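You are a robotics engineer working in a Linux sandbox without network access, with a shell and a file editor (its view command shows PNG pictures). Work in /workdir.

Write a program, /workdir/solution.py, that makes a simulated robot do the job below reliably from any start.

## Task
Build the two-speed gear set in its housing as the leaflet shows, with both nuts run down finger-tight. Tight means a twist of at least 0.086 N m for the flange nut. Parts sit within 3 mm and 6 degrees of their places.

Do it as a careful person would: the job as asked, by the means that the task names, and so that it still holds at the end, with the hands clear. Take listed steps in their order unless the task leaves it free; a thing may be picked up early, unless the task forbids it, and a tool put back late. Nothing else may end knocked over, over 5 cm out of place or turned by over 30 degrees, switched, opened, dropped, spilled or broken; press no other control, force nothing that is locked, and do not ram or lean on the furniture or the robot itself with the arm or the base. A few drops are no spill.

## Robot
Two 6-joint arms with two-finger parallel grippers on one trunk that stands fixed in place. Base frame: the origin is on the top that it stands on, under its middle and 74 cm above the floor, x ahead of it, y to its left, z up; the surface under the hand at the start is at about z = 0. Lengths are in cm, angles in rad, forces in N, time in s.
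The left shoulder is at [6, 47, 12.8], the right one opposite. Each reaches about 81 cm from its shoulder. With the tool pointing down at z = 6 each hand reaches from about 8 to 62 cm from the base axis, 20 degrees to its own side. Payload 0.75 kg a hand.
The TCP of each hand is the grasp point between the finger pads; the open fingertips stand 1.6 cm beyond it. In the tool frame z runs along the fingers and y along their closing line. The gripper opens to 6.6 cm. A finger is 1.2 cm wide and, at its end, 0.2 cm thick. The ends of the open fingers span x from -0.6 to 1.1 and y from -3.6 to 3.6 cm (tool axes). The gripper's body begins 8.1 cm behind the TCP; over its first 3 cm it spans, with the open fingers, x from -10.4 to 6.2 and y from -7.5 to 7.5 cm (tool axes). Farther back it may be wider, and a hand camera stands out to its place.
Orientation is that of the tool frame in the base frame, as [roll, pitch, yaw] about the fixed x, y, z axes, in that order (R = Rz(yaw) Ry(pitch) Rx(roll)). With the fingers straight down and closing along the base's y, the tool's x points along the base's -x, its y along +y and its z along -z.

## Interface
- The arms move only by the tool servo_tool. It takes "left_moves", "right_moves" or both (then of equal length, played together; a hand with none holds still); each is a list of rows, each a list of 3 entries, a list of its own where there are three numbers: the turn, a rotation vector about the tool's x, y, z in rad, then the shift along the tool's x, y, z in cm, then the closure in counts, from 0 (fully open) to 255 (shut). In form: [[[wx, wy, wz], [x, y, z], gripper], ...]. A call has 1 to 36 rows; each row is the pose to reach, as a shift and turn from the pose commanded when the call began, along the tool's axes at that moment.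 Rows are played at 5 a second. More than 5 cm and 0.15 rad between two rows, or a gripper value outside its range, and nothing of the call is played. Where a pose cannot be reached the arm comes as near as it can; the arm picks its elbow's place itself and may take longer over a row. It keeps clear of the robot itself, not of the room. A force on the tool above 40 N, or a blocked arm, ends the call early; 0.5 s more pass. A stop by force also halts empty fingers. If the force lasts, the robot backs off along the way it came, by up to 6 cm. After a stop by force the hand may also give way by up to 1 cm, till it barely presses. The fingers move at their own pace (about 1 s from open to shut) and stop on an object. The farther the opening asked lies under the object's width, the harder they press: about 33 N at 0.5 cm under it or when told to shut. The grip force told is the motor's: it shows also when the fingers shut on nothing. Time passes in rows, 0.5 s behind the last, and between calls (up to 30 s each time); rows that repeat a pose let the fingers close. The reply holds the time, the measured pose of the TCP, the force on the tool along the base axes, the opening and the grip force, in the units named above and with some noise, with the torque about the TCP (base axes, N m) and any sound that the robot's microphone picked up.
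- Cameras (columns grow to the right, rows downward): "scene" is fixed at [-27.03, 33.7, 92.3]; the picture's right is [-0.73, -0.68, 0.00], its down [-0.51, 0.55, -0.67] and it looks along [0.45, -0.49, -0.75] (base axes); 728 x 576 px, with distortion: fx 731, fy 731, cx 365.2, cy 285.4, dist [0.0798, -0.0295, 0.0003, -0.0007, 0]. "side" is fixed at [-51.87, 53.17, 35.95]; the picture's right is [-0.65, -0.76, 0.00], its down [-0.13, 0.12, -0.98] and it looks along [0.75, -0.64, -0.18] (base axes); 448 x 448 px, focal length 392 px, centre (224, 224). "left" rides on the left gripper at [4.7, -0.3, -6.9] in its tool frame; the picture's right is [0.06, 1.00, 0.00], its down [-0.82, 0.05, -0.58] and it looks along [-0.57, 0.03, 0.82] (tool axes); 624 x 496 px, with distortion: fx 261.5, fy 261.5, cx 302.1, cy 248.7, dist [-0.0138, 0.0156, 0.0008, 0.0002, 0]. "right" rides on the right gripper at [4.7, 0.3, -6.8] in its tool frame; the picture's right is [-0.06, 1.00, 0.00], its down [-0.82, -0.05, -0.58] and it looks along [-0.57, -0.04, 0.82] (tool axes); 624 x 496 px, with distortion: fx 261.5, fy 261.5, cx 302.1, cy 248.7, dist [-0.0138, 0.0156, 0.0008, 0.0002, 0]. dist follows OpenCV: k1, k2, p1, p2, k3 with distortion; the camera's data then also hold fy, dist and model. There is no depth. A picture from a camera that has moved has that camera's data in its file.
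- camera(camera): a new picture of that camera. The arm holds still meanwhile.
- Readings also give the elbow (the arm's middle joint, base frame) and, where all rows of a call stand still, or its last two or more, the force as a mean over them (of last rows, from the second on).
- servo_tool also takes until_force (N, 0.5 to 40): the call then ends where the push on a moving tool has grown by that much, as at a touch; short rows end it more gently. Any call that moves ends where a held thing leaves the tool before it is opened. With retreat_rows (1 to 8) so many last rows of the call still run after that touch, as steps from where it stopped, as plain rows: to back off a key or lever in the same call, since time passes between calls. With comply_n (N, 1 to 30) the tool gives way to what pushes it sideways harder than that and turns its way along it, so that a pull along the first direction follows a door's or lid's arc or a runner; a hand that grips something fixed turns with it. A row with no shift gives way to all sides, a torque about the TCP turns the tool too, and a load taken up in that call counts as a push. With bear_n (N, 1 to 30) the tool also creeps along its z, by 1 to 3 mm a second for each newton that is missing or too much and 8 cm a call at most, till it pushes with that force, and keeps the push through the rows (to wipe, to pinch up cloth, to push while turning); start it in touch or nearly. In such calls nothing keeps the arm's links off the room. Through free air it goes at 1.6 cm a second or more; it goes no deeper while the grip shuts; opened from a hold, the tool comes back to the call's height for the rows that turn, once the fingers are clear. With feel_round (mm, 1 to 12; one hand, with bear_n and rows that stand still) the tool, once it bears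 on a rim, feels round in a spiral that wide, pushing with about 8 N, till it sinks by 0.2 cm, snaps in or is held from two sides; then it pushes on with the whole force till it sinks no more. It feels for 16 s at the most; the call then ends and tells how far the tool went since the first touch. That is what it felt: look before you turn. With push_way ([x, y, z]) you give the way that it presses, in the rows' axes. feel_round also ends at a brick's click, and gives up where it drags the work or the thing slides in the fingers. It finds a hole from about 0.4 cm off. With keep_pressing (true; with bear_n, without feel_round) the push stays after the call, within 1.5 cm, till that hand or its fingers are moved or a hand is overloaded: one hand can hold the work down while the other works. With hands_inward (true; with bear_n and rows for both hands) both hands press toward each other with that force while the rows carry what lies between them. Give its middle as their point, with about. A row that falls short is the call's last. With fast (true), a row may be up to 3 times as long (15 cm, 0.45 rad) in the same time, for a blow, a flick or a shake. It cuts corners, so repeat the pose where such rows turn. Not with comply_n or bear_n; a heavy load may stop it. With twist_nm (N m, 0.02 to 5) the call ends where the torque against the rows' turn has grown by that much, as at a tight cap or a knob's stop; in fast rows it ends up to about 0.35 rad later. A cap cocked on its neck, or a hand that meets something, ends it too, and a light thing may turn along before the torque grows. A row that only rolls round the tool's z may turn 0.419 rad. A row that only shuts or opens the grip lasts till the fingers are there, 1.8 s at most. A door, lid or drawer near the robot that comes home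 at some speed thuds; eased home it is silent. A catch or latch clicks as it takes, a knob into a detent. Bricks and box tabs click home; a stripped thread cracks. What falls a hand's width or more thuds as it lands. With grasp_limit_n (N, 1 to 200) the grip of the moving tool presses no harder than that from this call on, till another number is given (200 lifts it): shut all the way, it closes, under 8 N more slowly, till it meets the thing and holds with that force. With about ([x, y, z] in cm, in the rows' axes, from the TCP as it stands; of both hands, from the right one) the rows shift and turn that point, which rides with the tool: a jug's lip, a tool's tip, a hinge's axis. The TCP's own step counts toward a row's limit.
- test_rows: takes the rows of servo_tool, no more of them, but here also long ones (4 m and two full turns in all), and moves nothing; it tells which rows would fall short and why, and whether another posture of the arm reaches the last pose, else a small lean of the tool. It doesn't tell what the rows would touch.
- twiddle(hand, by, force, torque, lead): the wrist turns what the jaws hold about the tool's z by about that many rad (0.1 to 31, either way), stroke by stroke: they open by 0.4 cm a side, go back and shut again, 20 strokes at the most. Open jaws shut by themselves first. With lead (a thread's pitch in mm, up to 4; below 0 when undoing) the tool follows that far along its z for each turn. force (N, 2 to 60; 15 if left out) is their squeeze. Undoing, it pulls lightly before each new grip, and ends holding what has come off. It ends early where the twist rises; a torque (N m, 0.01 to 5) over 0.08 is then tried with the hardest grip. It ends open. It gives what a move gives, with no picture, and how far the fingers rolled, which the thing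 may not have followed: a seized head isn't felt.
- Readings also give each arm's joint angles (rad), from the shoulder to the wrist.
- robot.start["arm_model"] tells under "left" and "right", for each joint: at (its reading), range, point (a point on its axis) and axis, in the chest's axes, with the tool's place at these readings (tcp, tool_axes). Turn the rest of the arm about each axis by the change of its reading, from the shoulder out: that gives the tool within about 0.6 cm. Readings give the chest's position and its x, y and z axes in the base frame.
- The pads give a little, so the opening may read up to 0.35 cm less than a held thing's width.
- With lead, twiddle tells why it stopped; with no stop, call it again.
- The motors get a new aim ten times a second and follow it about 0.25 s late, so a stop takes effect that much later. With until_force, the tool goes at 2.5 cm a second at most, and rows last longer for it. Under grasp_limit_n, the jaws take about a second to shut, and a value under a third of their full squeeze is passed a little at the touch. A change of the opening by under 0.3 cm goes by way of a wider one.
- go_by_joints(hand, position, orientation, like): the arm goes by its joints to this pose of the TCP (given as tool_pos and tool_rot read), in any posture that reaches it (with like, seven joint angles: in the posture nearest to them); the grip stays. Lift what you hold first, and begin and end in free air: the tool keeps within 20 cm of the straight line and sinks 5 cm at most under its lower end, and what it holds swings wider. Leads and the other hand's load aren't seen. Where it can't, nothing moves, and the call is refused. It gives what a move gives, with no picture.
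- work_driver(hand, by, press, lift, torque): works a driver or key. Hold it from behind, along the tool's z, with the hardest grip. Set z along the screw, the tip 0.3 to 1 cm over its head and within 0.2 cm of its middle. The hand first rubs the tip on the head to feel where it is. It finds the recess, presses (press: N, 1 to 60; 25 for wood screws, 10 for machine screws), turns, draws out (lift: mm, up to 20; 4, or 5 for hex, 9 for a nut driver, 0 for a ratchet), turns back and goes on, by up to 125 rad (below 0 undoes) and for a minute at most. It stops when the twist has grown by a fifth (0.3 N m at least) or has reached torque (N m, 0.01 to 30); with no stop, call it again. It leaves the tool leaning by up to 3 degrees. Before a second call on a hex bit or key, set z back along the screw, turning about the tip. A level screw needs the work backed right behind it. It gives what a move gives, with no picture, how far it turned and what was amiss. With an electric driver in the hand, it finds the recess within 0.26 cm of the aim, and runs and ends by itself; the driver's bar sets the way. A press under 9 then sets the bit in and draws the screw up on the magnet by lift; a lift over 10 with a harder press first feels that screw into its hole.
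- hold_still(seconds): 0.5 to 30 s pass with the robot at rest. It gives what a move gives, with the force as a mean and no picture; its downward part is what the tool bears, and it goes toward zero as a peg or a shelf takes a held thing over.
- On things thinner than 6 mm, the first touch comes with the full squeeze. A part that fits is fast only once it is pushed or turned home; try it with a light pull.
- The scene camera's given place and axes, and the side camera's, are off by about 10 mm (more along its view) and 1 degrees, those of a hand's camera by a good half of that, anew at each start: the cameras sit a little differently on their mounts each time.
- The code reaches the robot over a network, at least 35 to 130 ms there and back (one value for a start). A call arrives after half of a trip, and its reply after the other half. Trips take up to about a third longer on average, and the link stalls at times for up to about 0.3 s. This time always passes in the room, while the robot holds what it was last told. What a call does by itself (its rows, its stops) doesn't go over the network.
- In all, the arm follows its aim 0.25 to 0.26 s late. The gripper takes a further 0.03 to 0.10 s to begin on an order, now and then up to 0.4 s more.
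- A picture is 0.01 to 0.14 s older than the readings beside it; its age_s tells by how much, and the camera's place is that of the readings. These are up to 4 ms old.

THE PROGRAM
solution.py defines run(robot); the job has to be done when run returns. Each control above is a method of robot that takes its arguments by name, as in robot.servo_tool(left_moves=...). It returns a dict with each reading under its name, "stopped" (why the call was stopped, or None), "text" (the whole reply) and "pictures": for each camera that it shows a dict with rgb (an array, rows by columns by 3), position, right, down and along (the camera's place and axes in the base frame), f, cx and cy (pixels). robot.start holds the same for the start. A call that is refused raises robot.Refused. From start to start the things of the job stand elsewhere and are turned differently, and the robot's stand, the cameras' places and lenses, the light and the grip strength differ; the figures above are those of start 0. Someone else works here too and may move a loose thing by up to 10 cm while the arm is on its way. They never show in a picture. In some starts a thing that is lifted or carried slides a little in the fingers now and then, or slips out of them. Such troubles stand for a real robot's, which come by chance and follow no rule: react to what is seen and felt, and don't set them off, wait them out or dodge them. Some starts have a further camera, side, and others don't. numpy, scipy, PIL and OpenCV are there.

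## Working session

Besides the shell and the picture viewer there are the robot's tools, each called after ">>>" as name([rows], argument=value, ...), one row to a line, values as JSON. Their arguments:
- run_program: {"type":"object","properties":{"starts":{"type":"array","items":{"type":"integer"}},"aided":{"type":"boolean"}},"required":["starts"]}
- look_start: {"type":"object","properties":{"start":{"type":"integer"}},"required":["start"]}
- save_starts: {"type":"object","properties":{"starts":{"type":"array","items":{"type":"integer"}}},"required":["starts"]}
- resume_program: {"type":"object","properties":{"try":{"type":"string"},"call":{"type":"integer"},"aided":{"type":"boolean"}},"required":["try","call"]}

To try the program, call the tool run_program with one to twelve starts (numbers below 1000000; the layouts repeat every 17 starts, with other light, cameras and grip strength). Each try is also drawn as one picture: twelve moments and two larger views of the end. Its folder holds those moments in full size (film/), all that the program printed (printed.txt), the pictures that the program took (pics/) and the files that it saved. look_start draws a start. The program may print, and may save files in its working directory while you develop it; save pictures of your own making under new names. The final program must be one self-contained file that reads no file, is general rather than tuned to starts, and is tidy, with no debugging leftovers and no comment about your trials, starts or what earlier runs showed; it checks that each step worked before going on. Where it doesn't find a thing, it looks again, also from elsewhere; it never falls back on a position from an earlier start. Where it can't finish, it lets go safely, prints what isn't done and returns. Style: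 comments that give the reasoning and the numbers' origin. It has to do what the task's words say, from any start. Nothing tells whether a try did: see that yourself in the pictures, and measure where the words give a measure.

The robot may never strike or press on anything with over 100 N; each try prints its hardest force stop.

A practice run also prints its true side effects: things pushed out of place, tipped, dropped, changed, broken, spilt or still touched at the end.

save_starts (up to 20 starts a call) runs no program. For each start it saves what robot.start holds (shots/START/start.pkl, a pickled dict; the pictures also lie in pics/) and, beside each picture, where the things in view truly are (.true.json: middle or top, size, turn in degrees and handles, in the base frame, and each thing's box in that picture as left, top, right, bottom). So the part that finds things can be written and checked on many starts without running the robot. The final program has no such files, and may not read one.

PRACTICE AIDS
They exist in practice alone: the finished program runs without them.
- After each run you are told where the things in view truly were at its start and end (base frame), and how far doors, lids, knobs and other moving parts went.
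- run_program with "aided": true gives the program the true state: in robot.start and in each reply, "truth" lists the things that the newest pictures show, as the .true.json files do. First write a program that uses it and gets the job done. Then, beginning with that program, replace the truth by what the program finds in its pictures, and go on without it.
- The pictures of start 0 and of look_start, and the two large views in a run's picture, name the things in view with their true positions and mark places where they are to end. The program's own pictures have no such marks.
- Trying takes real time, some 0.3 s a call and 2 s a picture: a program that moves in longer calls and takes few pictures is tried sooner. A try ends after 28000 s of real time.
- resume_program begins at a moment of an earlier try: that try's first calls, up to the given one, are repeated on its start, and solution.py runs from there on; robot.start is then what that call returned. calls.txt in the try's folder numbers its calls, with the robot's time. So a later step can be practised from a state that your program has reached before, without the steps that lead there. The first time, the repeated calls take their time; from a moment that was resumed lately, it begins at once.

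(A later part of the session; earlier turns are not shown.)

View /workdir/v/a.png

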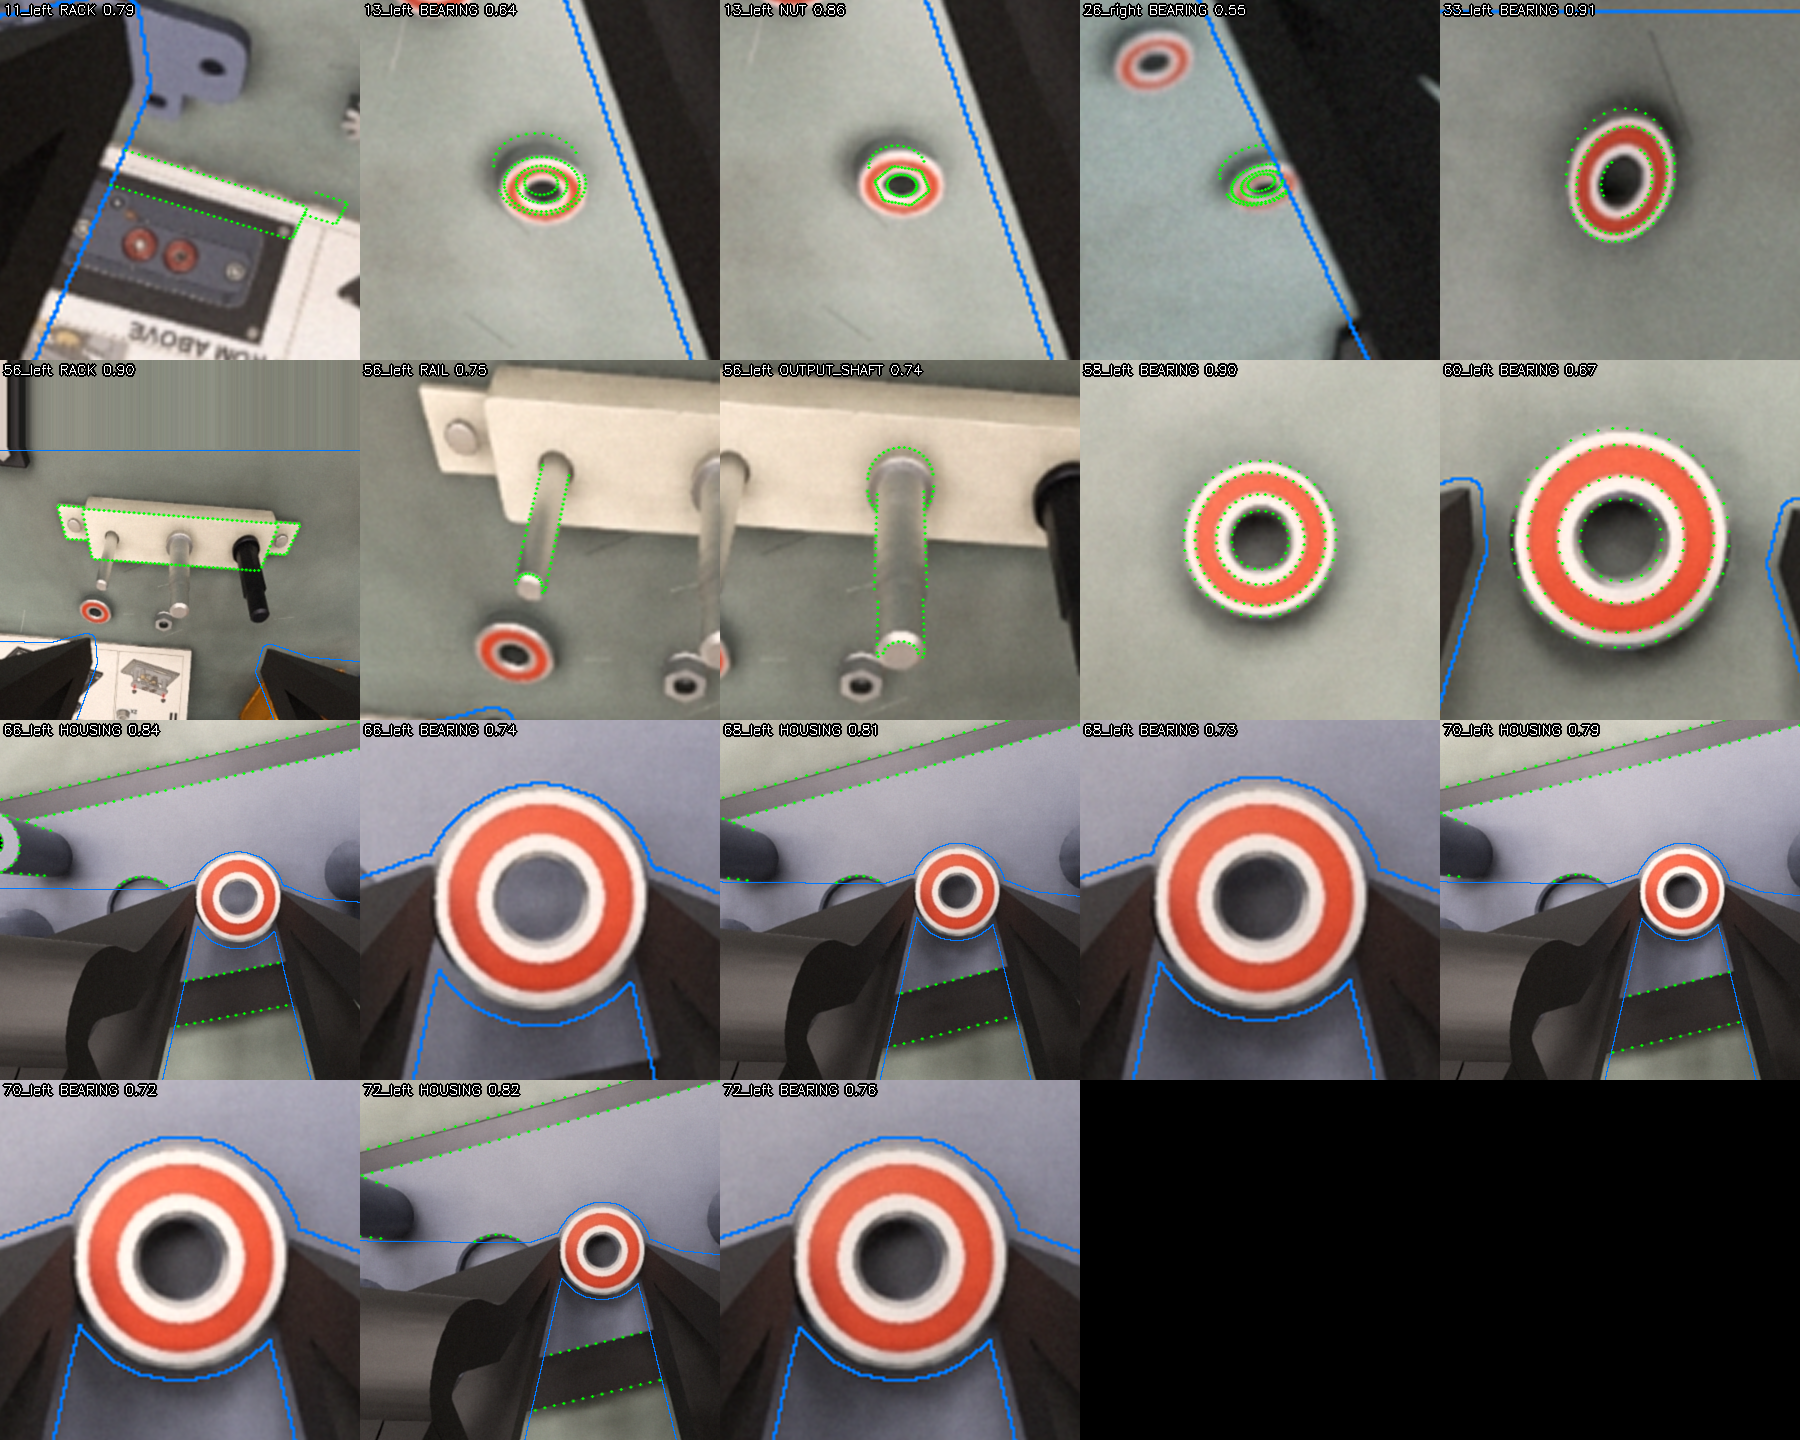

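```bash
cd /workdir && ls && wc -l src/*.py dev/*.py && cat src/a_geom.py src/b_shape.py
```

```text
build.py
dev
lg
mont.py
pics
runs
shots
solution.py
src
start0
t.py
t2.py
v
   91 src/a_geom.py
  130 src/b_shape.py
  222 src/c_parts.py
  199 src/d_view.py
  247 src/e_arm.py
  240 src/f_bench.py
  234 src/g_job.py
   29 dev/ba.py
   86 dev/base.py
   31 dev/cal0.py
   17 dev/hmodel.py
   65 dev/hook.py
   16 dev/kin.py
   52 dev/lib.py
   12 dev/mont.py
   69 dev/old_a.py
  104 dev/old_b.py
    7 dev/truth.py
   79 dev/vis0.py
 1930 total
import itertools
from collections import namedtuple

import cv2
import numpy as np
from scipy.optimize import least_squares
from scipy.spatial.transform import Rotation

# ---------------------------------------------------------------------------
# Poses: 4 x 4 matrices (or stacks of them), in cm and rad
# ---------------------------------------------------------------------------

norm, inv, PI = np.linalg.norm, np.linalg.inv, np.pi
X, Y, Z = range(3)
UP = np.array([0.0, 0.0, 1.0])


class Trouble(Exception):
    """A step did not work out; the message says what was seen."""


def shift(x=0.0, y=0.0, z=0.0):
    m = np.eye(4)
    m[:3, 3] = x, y, z
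    return m


def about(axis, angle):
    i, j = (axis + 1) % 3, (axis + 2) % 3
    m = np.zeros(np.shape(angle) + (4, 4)) + np.eye(4)
    m[..., i, i] = m[..., j, j] = np.cos(angle)
    m[..., j, i], m[..., i, j] = np.sin(angle), -np.sin(angle)
    return m


def turn(vector):
    m = np.eye(4)
    m[:3, :3] = cv2.Rodrigues(np.array(vector, float))[0]
    return m


def step(six):
    """The move [shift, rotation vector] as a pose."""
    return shift(*six[:3]) @ turn(six[3:])


def between(a, b):
    """The move, in a's axes, that takes pose a to pose b."""
    m = inv(a) @ b
    turns = Rotation.from_matrix(m[..., :3, :3].reshape(-1, 3, 3)).as_rotvec()
    return np.concatenate([m[..., :3, 3], turns.reshape(m.shape[:-2] + (3,))], -1)


def restate(pose):
    """The matrix that rewrites a small move of the outer frame in the axes of pose."""
    back = pose[:3, :3].T
    return np.block([[back, back @ np.cross(np.eye(3), pose[:3, 3]).T], [np.zeros((3, 3)), back]])


def carry(pose, points):
    turned = np.asarray(points, float) @ np.swapaxes(pose[..., :3, :3], -1, -2)
    return turned + (pose[:3, 3] if pose.ndim == 2 else pose[..., None, :3, 3])


def yaw_of(pose):
    return np.arctan2(pose[1, 0] - pose[0, 1], pose[0, 0] + pose[1, 1])


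def tilt_of(pose):
    return np.arccos(np.clip(pose[2, 2], -1, 1))


def apart(a, b):
    """Distance between two poses as seen from above."""
    return norm(a[:2, 3] - b[:2, 3])


def wrap(angle, period=2 * PI):
    return (angle + period / 2) % period - period / 2


def unit(v):
    return v / np.maximum(norm(v, axis=-1, keepdims=True), 1e-9)


def doubt(side, height, tilt, yaw, pivot=0.0):
    """Covariance of a pose from standard deviations; it tilts about the height pivot."""
    to_foot = restate(shift(z=-pivot))
    return to_foot @ np.diag(np.square([side, side, height, tilt, tilt, yaw])) @ to_foot.T


# ---------------------------------------------------------------------------
# Shapes: every part is a stack of flat outlines drawn out along its z
# ---------------------------------------------------------------------------

def circle(radius, x=0.0, y=0.0, corners=48):
    a = (np.arange(corners) + 0.5) * 2 * PI / corners
    return np.c_[x + radius * np.cos(a), y + radius * np.sin(a)]


def hexagon(flats, x=0.0, y=0.0):
    """A flat faces along x."""
    return circle(flats / np.sqrt(3), x, y, 6)


def box(x0, x1, y0, y1, radius=0.01):
    a = np.linspace(0, PI / 2, 7)
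    middles = [(x1 - radius, y1 - radius), (x0 + radius, y1 - radius),
               (x0 + radius, y0 + radius), (x1 - radius, y0 + radius)]
    return np.vstack([m + radius * np.c_[np.cos(a + k * PI / 2), np.sin(a + k * PI / 2)]
                      for k, m in enumerate(middles)])


def along(outline, count):
    """Evenly spread points of a closed outline, and its directions there."""
    sides = np.roll(outline, -1, 0) - outline
    ends = np.r_[0, np.cumsum(norm(sides, axis=1))]
    at = (np.arange(count) + 0.5) * ends[-1] / count
    i = np.searchsorted(ends, at) - 1
    return outline[i] + unit(sides[i]) * (at - ends[i])[:, None], unit(sides[i])


class Slab:
    """An outline with holes, between two heights."""
    CELL = 0.025

    def __init__(self, outline, z0, z1, holes=()):
        self.outline = outline
        self.low, self.high = np.r_[outline.min(0), z0], np.r_[outline.max(0), z1]
        size = (self.high - self.low)[:2]
        self.filled = np.zeros((size[::-1] / self.CELL).astype(int) + 2, np.uint8)
        for line, value in [(outline, 1)] + [(hole, 0) for hole in holes]:
            cells = np.rint((line - self.low[:2]) / self.CELL).astype(np.int32)
            cv2.fillPoly(self.filled, [cells], value)
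        # As an obstacle it is a box, its corners rounded to give the area of its hull.
        hull = cv2.contourArea(cv2.convexHull(outline.astype(np.float32)))
        self.corner = min(np.sqrt(max(size.prod() - hull, 0) / (4 - PI)), size.min() / 2)

    def blocks(self, points, eye):
        ray = eye - points
        ray[ray == 0] = 1e-9
        a, b = (self.low - points) / ray, (self.high - points) / ray
        # The first millimetre of a ray is left out, or edges would hide themselves.
        enter = np.maximum(np.minimum(a, b).max(1), 0.1 / norm(ray, axis=1))
        leave = np.minimum(np.maximum(a, b).min(1), 1)
        hit = enter < leave
        if hit.any():
            t = np.linspace(enter[hit], leave[hit], 12)[..., None]
            cells = np.rint((points[hit] + t * ray[hit] - self.low) / self.CELL).astype(int)
            hit[hit] = self.filled[cells[..., 1], cells[..., 0]].any(0)
        return hit

    def distance(self, points):
        """Everything under the slab counts as solid too."""
        out = np.maximum(self.low - points, points - self.high)[..., :2] + self.corner
        side = norm(np.maximum(out, 0), axis=-1) + np.minimum(out.max(-1), 0) - self.corner
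        return np.maximum(side, points[..., 2] - self.high[2])


NEAR, FAR, ROUND = 1, -1, 0


class Shape:
    """Slabs, and those edges of them that show in a picture. The origin is at the foot.

    face: the height at which most edges lie; fold: how often it repeats in a turn (0: round).
    """

    def __init__(self, face=0.0, fold=1):
        self.face, self.fold = face, fold
        self.slabs, self.walls = [], []
        self.points, self.ways, self.sides = np.zeros((0, 3)), np.zeros((0, 3)), np.zeros(0)
        self.radius = self.height = 0.0

    def slab(self, outline, z0, z1, *holes):
        self.slabs.append(Slab(outline, z0, z1, holes))
        self.radius = max(self.radius, norm(outline, axis=1).max())
        self.height = max(self.height, z1)

    def edge(self, points, ways, side=ROUND):
        self.points = np.vstack([self.points, points])
        self.ways = np.vstack([self.ways, np.broadcast_to(ways, points.shape)])
        self.sides = np.r_[self.sides, np.full(len(points), side)]

    def line(self, a, b, count):
        self.edge(np.linspace(a, b, count + 4)[2:-2], unit(np.subtract(b, a)))

    def rim(self, outline, z, count, side=ROUND, keep=None):
        """A level edge with the material on its left; side tells which half shows well."""
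        points, ways = along(outline, count)
        kept = keep(*points.T) if keep else slice(None)
        self.edge(np.insert(points[kept], 2, z, 1), np.insert(ways[kept], 2, 0, 1), side)

    def wall(self, outline, z0, z1, count):
        """A convex upright wall: its two outermost lines depend on the viewer."""
        self.walls.append((outline, np.linspace(z0, z1, count + 2)[1:-1]))

    def edges(self, eye):
        """Points and directions of the edges that show from eye."""
        outs = np.cross(self.ways, UP)
        facing = ((eye - self.points) * outs).sum(1) * self.sides >= 0
        points, ways, outs = [self.points[facing]], [self.ways[facing]], [outs[facing]]
        for outline, heights in self.walls:
            rays = (outline - eye[:2]) @ [1, 1j]
            bearing = np.angle(rays * rays.mean().conjugate())
            for i in (bearing.argmin(), bearing.argmax()) if np.ptp(bearing) < 2 else ():
                repeat = np.ones((len(heights), 1))
                points.append(np.c_[repeat * outline[i], heights])
                ways.append(repeat * UP)
                outs.append(repeat * np.r_[unit(outline[i] - outline.mean(0)), 0])
        points, ways = np.vstack(points), np.vstack(ways)
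        shown = ~self.hides(points + 0.05 * np.vstack(outs), eye)
        return points[shown], ways[shown]

    def hides(self, points, eye):
        hidden = np.zeros(len(points), bool)
        for slab in self.slabs:
            hidden |= slab.blocks(points, eye)
        return hidden
```

```bash
cd /workdir && cat src/c_parts.py
```

```text
# ---------------------------------------------------------------------------
# The parts. All sizes are measured in close pictures of the hand cameras.
# ---------------------------------------------------------------------------

# Axes of the gear set in the housing, whose x runs from the input to the output shaft.
INPUT, OUTPUT, RAIL_AT = (-2.07, 0.0), (2.07, 0.0), (5.48, -3.41)
STUDS = (-7.8, 0.0), (7.8, 0.0)
DECK, BOSS_TOP, PILLAR_TOP, STUD_TOP = 2.6, 5.75, 8.78, 10.72


def housing_shape():
    s = Shape(face=1.18)
    base, block = box(-12.5, 12.5, -6.6, 6.6), box(-9.6, 9.6, -4.98, 3.6, 1.19)
    s.slab(base * 0.995, 0, 1.18)
    s.rim(base, 1.18, 160, FAR)
    s.rim(base, 0.31, 160, NEAR)
    s.slab(block, 1.18, DECK)
    s.rim(block, DECK, 140)
    for at in itertools.product((-11.5, 11.5), (-5.54, 5.54)):
        s.slab(hexagon(0.92, *at), 1.18, 1.69)
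        s.rim(hexagon(0.92, *at), 1.69, 12, FAR)
        s.rim(hexagon(0.92, *at), 1.18, 12, NEAR)
    for at in (INPUT, OUTPUT):
        s.rim(circle(1.69, *at), DECK, 36)
    for at in STUDS:
        pillar, stud = circle(1.05, *at), circle(0.48, *at)
        s.slab(box(at[0] - 0.3, at[0] + 0.3, 0, 2.6), DECK, 4.6)
        s.slab(circle(1.35, *at), DECK, 5.0)
        s.slab(pillar, DECK, PILLAR_TOP)
        s.rim(pillar, PILLAR_TOP, 24)
        s.wall(pillar, 6.3, PILLAR_TOP, 6)
        s.slab(stud, PILLAR_TOP, STUD_TOP)
        s.rim(stud, PILLAR_TOP, 16, NEAR)
        s.wall(stud, PILLAR_TOP, STUD_TOP, 8)
        s.rim(circle(0.41, *at), STUD_TOP, 16, FAR)
    boss = circle(0.97, *RAIL_AT)
    s.slab(boss, DECK, BOSS_TOP)
    s.rim(boss, BOSS_TOP, 24)
    s.wall(boss, DECK, BOSS_TOP, 6)
    s.rim(circle(0.42, *RAIL_AT), BOSS_TOP, 16)
    return s


def rack_shape():
    s = Shape(face=1.8, fold=2)
    block, ears = box(-1.8, 1.8, -6.8, 6.8, 0.3), box(-1.2, 1.2, -9, 9)
    s.slab(block, 0, 1.8)
    s.rim(block, 1.8, 100)
    s.slab(ears, 0, 0.3)
    s.rim(ears, 0.3, 120, keep=lambda x, y: abs(y) > 7)
    return s


def bearing_shape():
    s = Shape(face=1.0, fold=0)
    s.slab(circle(1.6), 0, 0.95, circle(0.6))
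    s.rim(circle(1.6), 0.93, 48, FAR)
    s.rim(circle(1.6), 0.07, 32, NEAR)
    s.rim(circle(1.36), 1.0, 48)
    s.rim(circle(0.92), 1.0, 36)
    s.rim(circle(0.6)[::-1], 0.92, 24)
    return s


def gear_shape(teeth, root, tip, bore):
    s = Shape(face=1.3, fold=np.gcd(teeth, 6 if len(bore) == 6 else 0))
    flank = np.array([(root, 0.2), ((root + tip) / 2, 0.19), (tip, 0.07)])
    tooth = np.r_[flank * [1, -1], flank[::-1]] @ [1, 1j]
    ring = np.outer(np.exp(2j * PI * np.arange(teeth) / teeth), tooth).ravel()
    outline = np.c_[ring.real, ring.imag]
    s.slab(outline, 0.1, 1.3, bore)
    s.slab(circle(1.1), 0, 1.4, bore * 1.1)
    s.rim(outline, 1.3, 9 * teeth)
    s.rim(outline, 0.1, 9 * teeth, NEAR)
    s.rim(bore[::-1], 1.32, 30)
    return s


def sleeve_shape():
    s = Shape(face=2.0, fold=0)
    s.slab(circle(1.1), 0, 2, circle(0.85))
    s.rim(circle(1.1), 1.98, 48)
    s.rim(circle(0.85)[::-1], 1.98, 36)
    s.rim(circle(1.1), 0.03, 48, NEAR)
    s.wall(circle(1.1), 0, 2, 8)
    return s


def collar_shape():
    s = Shape(face=2.0, fold=0)
    for radius, z0, z1 in (1.6, 0, 0.7), (1.2, 0.7, 1.3), (1.6, 1.3, 2):
        s.slab(circle(radius), z0, z1, circle(0.71))
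    s.rim(circle(1.6), 1.97, 60)
    s.rim(circle(0.71)[::-1], 1.95, 36)
    s.rim(circle(1.6), 0.03, 40, NEAR)
    return s


def nut_shape():
    s = Shape(face=1.0, fold=6)
    s.slab(circle(1.04), 0, 0.2, circle(0.53))
    s.slab(hexagon(1.745), 0, 1, circle(0.53))
    s.rim(hexagon(1.745), 0.98, 48)
    s.rim(circle(0.53)[::-1], 0.97, 30)
    s.rim(circle(1.04), 0.05, 30, NEAR)
    return s


def shaft_shape(body, fold):
    s = Shape(face=8.2, fold=fold)
    journal, shoulder = circle(0.58), circle(0.98)
    for outline, z0, z1 in (journal, 0, 8.2), (shoulder, 0.9, 1.3), (body, 1.3, 6.05):
        s.slab(outline, z0, z1)
    s.rim(shoulder, 0.92, 40, NEAR)
    s.rim(shoulder, 1.28, 40, FAR)
    s.wall(body, 1.3, 6.05, 16)
    s.wall(journal, 6.05, 8.05, 8)
    s.rim(journal, 8.05, 28, FAR)
    s.rim(circle(0.43), 8.2, 20, NEAR)
    return s


def rail_shape():
    s = Shape(face=6.8, fold=0)
    s.slab(circle(0.39), 0, 6.8)
    s.wall(circle(0.39), 0.1, 6.7, 26)
    s.rim(circle(0.39), 0.1, 16, NEAR)
    s.rim(circle(0.39), 6.72, 24, FAR)
    s.rim(circle(0.3), 6.8, 20, NEAR)
    return s


def fork_shape():
    """The origin is under the boss, and the prongs point along -x."""
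    s = Shape(face=0.52)
    half = np.array([(-0.6, 0.68), (-3.1, 1.02), (-4.01, 1.85), (-5.58, 1.85), (-5.58, 1.5),
                     (-5.13, 1.28), (-4.31, 1.28), (-3.57, 0.55)])
    blade, boss = np.r_[half, half[::-1] * [1, -1]], circle(0.99)
    s.slab(blade, 0, 0.52)
    s.rim(blade, 0.52, 130, FAR, keep=lambda x, y: x < -0.9)
    s.rim(blade, 0.02, 130, NEAR, keep=lambda x, y: x < -0.9)
    s.slab(boss, 0, 2.4, circle(0.43))
    s.rim(boss, 2.38, 36, FAR)
    s.rim(boss, 0.02, 36, NEAR, keep=lambda x, y: x > -0.6)
    s.wall(boss, 0.5, 2.4, 8)
    s.rim(circle(0.43)[::-1], 2.33, 20)
    return s


def plate_shape():
    s = Shape(face=1.0)
    bar, tab = box(-9.2, 9.2, -2.3, 2.3, 1.2), box(4.28, 6.68, -4.6, -1.4, 0.8)
    holes = [circle(0.53, *at) for at in STUDS] + [circle(0.47, *RAIL_AT)]
    pockets = [circle(1.62, *at) for at in (INPUT, OUTPUT)]
    bores = [circle(0.9, *at) for at in (INPUT, OUTPUT)]
    s.slab(bar, 0, 0.6, *holes, *bores)
    s.slab(bar, 0.6, 1, *holes, *pockets)
    s.slab(tab, 0, 1, *holes)
    for z, side in (1.0, FAR), (0.0, NEAR):
        s.rim(bar, z, 150, side, keep=lambda x, y: (y > 0) | (abs(x - 5.48) > 1.3))
        s.rim(tab, z, 40, side, keep=lambda x, y: y < -2.4)
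    for hole in holes:
        s.rim(hole[::-1], 0.93, 20)
    for pocket, bore in zip(pockets, bores):
        s.rim(pocket[::-1], 0.93, 36, FAR)
        s.rim(bore[::-1], 0.6, 24, FAR)
        s.rim(bore[::-1], 0.0, 24, NEAR)
    return s


def post_shape(*steps):
    s = Shape()
    for radius, height in steps:
        s.slab(circle(radius), 0, height)
    return s


def kind(shape, name, colour, patch, width=0.0, grip_height=0.0, grips=24, first_grip=0.0):
    """Add what tells a part from the others, and how it is held.

    patch: points of its face that have its colour. The fingertips take it at grip_height,
    where it is that wide, from one of so many evenly spread headings.
    """
    shape.name, shape.colour, shape.patch = name, colour, np.insert(patch, 2, shape.face, 1)
    shape.width, shape.grip_height = width, grip_height
    shape.headings = first_grip + np.arange(grips) * 2 * PI / grips
    return shape


SMALL, LARGE = (12, 1.26, 1.88), (18, 2.08, 2.71)
HOUSING = housing_shape()
RACK = kind(rack_shape(), "shaft rack", "bright", box(-1.4, 1.4, -6.3, 6.3, 1.3))
BEARING = kind(bearing_shape(), "ball bearing", "red", circle(1.14), 3.2, 0.4)
INPUT_SHAFT = kind(shaft_shape(hexagon(1.36), 6), "input shaft", "dark", circle(0.2), 1.16, 6.5)
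OUTPUT_SHAFT = kind(shaft_shape(circle(0.685), 0), "output shaft", "bright", circle(0.2), 1.16, 6.5)
SMALL_DRIVE = kind(gear_shape(*SMALL, hexagon(1.42)), "small drive gear", "dark",
                   circle(1.05), 3.7, 0.4, 12, PI / 12)
SMALL_DRIVEN = kind(gear_shape(*SMALL, circle(0.72)), "small driven gear", "bright",
                    circle(1.05), 3.7, 0.4, 12, PI / 12)
LARGE_DRIVE = kind(gear_shape(*LARGE, hexagon(1.42)), "large drive gear", "dark",
                   circle(1.6), 5.4, 0.4, 18)
LARGE_DRIVEN = kind(gear_shape(*LARGE, circle(0.72)), "large driven gear", "bright",
                    circle(1.6), 5.4, 0.4, 18)
SLEEVE = kind(sleeve_shape(), "spacer sleeve", "bronze", circle(0.97), 2.2, 0.9)
COLLAR = kind(collar_shape(), "shift collar", "bright", circle(1.15), 3.2, 1.2)
FORK = kind(fork_shape(), "shift fork", "bronze", box(-3.2, -1.5, -0.4, 0.4, 0.3), 1.98, 0.9, 2)
RAIL = kind(rail_shape(), "shift rail", "bright", circle(0.15), 0.78, 5.6)
PLATE = kind(plate_shape(), "bearing plate", "dark", box(-6, 6, -1.95, 1.95, 1.9), 4.6, 0.3, 2)
NUT = kind(nut_shape(), "flange nut", "bright", circle(0.72), 1.745, 0.35, 6, PI / 6)
# The robot's own camera post and the feet of its arms, with some room to spare.
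POST, ARM_FOOT = post_shape((5.5, 8), (4, 90)), post_shape((10, 2), (7, 17))


class Thing:
    def __init__(self, shape, pose):
        self.shape, self.pose = shape, pose

    def distance(self, points):
        local = carry(inv(self.pose), points)
        return np.min([slab.distance(local) for slab in self.shape.slabs], 0)
```

```bash
cd /workdir && cat src/d_view.py
```

```text
# ---------------------------------------------------------------------------
# Pictures: a shape is found by laying its edges over the edges of the picture
# ---------------------------------------------------------------------------

# share: the part of the edges in view that were found; count: how many were in view;
# weight: the inverse covariance that the picture alone gives the pose.
Fit = namedtuple("Fit", "pose share count weight")


def sample(image, pixels, how=cv2.INTER_LINEAR):
    return cv2.remap(image, pixels.astype(np.float32), None, how)


class View:
    """A picture, the pose of its camera, and the known things that may hide others."""

    def __init__(self, picture, things=()):
        self.focal = np.array([picture["f"], picture.get("fy", picture["f"])])
        self.centre = np.array([picture["cx"], picture["cy"]])
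        self.lens = np.array(picture.get("dist", np.zeros(5)), float)
        self.pose = shift(*picture["position"])
        axes = np.array([picture["right"], picture["down"], picture["along"]]).T
        self.pose[:3, :3] = Rotation.from_matrix(axes).as_matrix()
        self.things = list(things)
        self.image = cv2.GaussianBlur(np.asarray(picture["rgb"], np.float32), (0, 0), 0.7)
        self.slope_x = cv2.Scharr(self.image, -1, 1, 0, scale=1 / 32)
        self.slope_y = cv2.Scharr(self.image, -1, 0, 1, scale=1 / 32)
        self.grain = np.median(norm(self.slope_x[::3, ::3], axis=2))
        self.free = np.zeros(self.image.shape[:2], np.uint8)
        self.free[4:-4, 4:-4] = 1

    def pixels(self, points):
        seen = carry(inv(self.pose), points)
        depth = np.maximum(seen[..., 2], 0.3)
        x, y = np.clip(seen[..., 0] / depth, -20, 20), np.clip(seen[..., 1] / depth, -20, 20)
        k1, k2, p1, p2, k3 = self.lens
        r = np.minimum(x * x + y * y, 3)
        bend = 1 + r * (k1 + r * (k2 + r * k3))
        bent = np.stack([x * bend + 2 * p1 * x * y + p2 * (r + 2 * x * x),
                         y * bend + 2 * p2 * x * y + p1 * (r + 2 * y * y)], -1)
        return bent * self.focal + self.centre

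    def cover(self, corners, margin=4):
        """Leave out what lies behind the convex body with these corners."""
        hull = cv2.convexHull(np.rint(self.pixels(corners)).astype(np.int32))
        cv2.fillConvexPoly(self.free, hull, 0)
        cv2.polylines(self.free, [hull], True, 0, 2 * margin)

    def shows(self, points, but=None):
        """Which points are in sight; the thing of shape and pose `but` hides none."""
        if not len(points):
            return np.zeros(0, bool)
        shown = sample(self.free, self.pixels(points)[None], cv2.INTER_NEAREST)[0] > 0
        for thing in self.things:
            if not (but and thing.shape is but[0] and apart(thing.pose, but[1]) < 2):
                local = inv(thing.pose)
                shown[shown] = ~thing.shape.hides(carry(local, points[shown]),
                                                  (local @ self.pose)[:3, 3])
        return shown

    def tint(self, points, but=None):
        """Median colour at those points in sight, as logarithms: green, red and blue over green."""
        points = points[self.shows(points, but)]
        if not len(points):
            return np.full(3, np.nan)
        red, green, blue = np.log(sample(self.image, self.pixels(points)[None])[0] + 3).T
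        return np.median([green, red - green, blue - green], 1)

    def edges(self, shape, pose):
        points, ways = shape.edges((inv(pose) @ self.pose)[:3, 3])
        shown = self.shows(carry(pose, points), (shape, pose))
        return points[shown], ways[shown]

    def project(self, pose, points, ways):
        """Pixels of edge points, the normals there, and how far moves of pose shift them."""
        pixels = self.pixels(carry(pose, points))
        tangents = unit(self.pixels(carry(pose, points + 0.02 * ways)) - pixels)
        normals = np.c_[tangents[:, 1], -tangents[:, 0]]
        relative = inv(self.pose) @ pose
        seen = carry(relative, points)
        pull = normals * self.focal / seen[:, 2:]
        pull = np.c_[pull, -(pull * seen[:, :2]).sum(1) / seen[:, 2]] @ relative[:3, :3]
        return pixels, normals, np.c_[pull, np.cross(points, pull)]

    def slopes(self, pixels, normals):
        """Colour change across and along each edge, for a row of pixels to each normal."""
        gx = sample(self.slope_x, pixels, cv2.INTER_CUBIC)
        gy = sample(self.slope_y, pixels, cv2.INTER_CUBIC)
        nx, ny = normals[:, 0, None, None], normals[:, 1, None, None]
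        return norm(gx * nx + gy * ny, axis=2), norm(gy * nx - gx * ny, axis=2)

    def match(self, pixels, normals, reach):
        """How far off the likeliest edge lies along each normal, and how much it counts."""
        offsets = np.arange(-reach - 1, reach + 1.01, 0.5)
        across, lengthwise = self.slopes(pixels[:, None] + normals[:, None] * offsets[:, None],
                                         normals)
        inner = across[:, 1:-1]
        peak = ((inner >= across[:, :-2]) & (inner > across[:, 2:])
                & (inner > 1.5 * lengthwise[:, 1:-1]) & (inner > 3 * self.grain + 0.5))
        merit = peak * np.sqrt(inner) * np.exp(-(offsets[1:-1] / reach) ** 2)
        row, best = np.arange(len(pixels)), merit.argmax(1) + 1
        before, top, after = (across[row, best + k] for k in (-1, 0, 1))
        summit = 0.25 * (after - before) / np.maximum(2 * top - before - after, 1e-6)
        found = peak.any(1)
        return found * (offsets[best] + summit), found * top / (top + 8 * self.grain + 3)

    def fit(self, shape, pose, spread, reaches=(5, 3, 2, 1.5), expected=None):
        """Robust least squares from pose on; expected and spread are what is known before."""
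        expected = pose if expected is None else expected
        prior = inv(spread)
        for reach in reaches:
            points, ways = self.edges(shape, pose)
            if len(points) < 8:
                return Fit(expected, 0.0, 0, np.zeros((6, 6)))
            pixels, normals, moves = self.project(pose, points, ways)
            gaps, trust = self.match(pixels, normals, reach)
            change = np.zeros(6)
            for _ in range(4):
                # An edge is good to half a pixel; those that disagree fade out.
                weights = trust / 0.5 ** 2 / (1 + ((gaps - moves @ change) * 4 / reach) ** 2)
                weight = moves.T @ (moves * weights[:, None])
                pull = moves.T @ (weights * gaps) + prior @ between(pose, expected)
                change = np.linalg.solve(weight + prior, pull)
            pose = pose @ step(change)
        share = np.mean((trust > 0) & (abs(gaps - moves @ change) < 1))
        return Fit(pose, share, len(points), weight)

    def slide(self, shape, pose, reach):
        """Move the shape by up to reach pixels to where it lies best: (merit, pose)."""
        points, ways = self.edges(shape, pose)
        if len(points) < 8:
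            return 0.0, pose
        every = len(points) // 120 + 1
        pixels, normals, _ = self.project(pose, points[::every], ways[::every])
        row = np.arange(-reach, reach + 1, 2.0)
        offsets = np.stack(np.meshgrid(row, row), -1).reshape(-1, 2)
        across, lengthwise = self.slopes(pixels[:, None] + offsets, normals)
        merit = (np.maximum(across - lengthwise, 0) / (across + 8)).mean(0)
        ray = carry(inv(self.pose) @ pose, points.mean(0))
        moved = ray / ray[2] + np.r_[offsets[merit.argmax()] / self.focal, 0]
        swing = turn(np.cross(unit(ray), unit(moved)))
        return merit.max(), self.pose @ swing @ inv(self.pose) @ pose

    def hunt(self, shape, pose, spread, tries, reach):
        """A fit from afar: it starts from the best of many poses drawn from the spread."""
        draws = np.random.default_rng(0).multivariate_normal(np.zeros(6), spread, tries)
        draws[0] = 0
        starts = sorted((self.slide(shape, pose @ step(draw), reach) for draw in draws),
                        key=lambda start: -start[0])
        fits = [self.fit(shape, start, spread, (8, 6, 4, 3, 2, 1.5), pose)
                for _, start in starts[:4]]
        return max(fits, key=lambda fit: fit.share)


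class Plan:
    """A picture redrawn as seen from above, true for things at one height."""

    def __init__(self, view, middle, reach, height, cell):
        self.view, self.cell, self.height = view, cell, height
        row = np.arange(-reach, reach, cell)
        self.corner = np.asarray(middle[:2]) + row[0]
        x, y = np.meshgrid(middle[0] + row, middle[1] + row)
        pixels = view.pixels(np.dstack([x, y, np.full_like(x, height)]))
        blur = 0.4 * cell * view.focal[0] / norm(view.pose[:3, 3] - [*middle[:2], height])
        image = sample(cv2.GaussianBlur(view.image, (0, 0), blur), pixels)
        gx, gy = (cv2.Scharr(image, -1, *order, scale=1 / 32) for order in ((1, 0), (0, 1)))
        # Doubling the angle of the slope makes dark-on-light and light-on-dark alike.
        field = np.dstack([(gx * gx - gy * gy).sum(2), 2 * (gx * gy).sum(2)])
        free = sample(view.free, pixels, cv2.INTER_NEAREST)
        field *= (free / ((gx * gx + gy * gy).sum(2) + (3 * view.grain + 3) ** 2))[..., None]
        self.field = field

    def find(self, shape, count, yaws=None):
        """The best few places of an upright shape: (merit, pose)."""
        level = abs(shape.points[:, 2] - shape.face) < 0.15
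        points, ways = (a[level, :2] @ [1, 1j] for a in (shape.points, shape.ways))
        half = int(abs(points).max() / self.cell) + 2
        if yaws is None:
            period = 2 * PI / shape.fold if shape.fold else 1e-3
            yaws = np.linspace(0, period, int(period * half / 1.5) + 1, endpoint=False)
        best, turned = np.zeros((2,) + self.field.shape[:2], np.float32)
        padded = np.pad(self.field, ((half, half), (half, half), (0, 0)))
        for yaw in yaws:
            at, doubled = points * np.exp(1j * yaw) / self.cell, -(ways * np.exp(1j * yaw)) ** 2
            stamp = np.zeros((2 * half + 1, 2 * half + 1, 2), np.float32)
            cells = tuple(np.rint([at.imag + half, at.real + half]).astype(int))
            np.add.at(stamp, cells, np.c_[doubled.real, doubled.imag] / len(points))
            merit = cv2.matchTemplate(padded, stamp, cv2.TM_CCORR)
            turned[merit > best] = yaw
            best = np.maximum(best, merit)
        found = []
        for _ in range(count):
            _, merit, _, (i, j) = cv2.minMaxLoc(best)
            place = shift(*self.corner + self.cell * np.array([i, j]), self.height - shape.face)
            found.append((merit, place @ about(Z, turned[j, i])))
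            cv2.circle(best, (i, j), half // 2, 0, -1)
        return found
```

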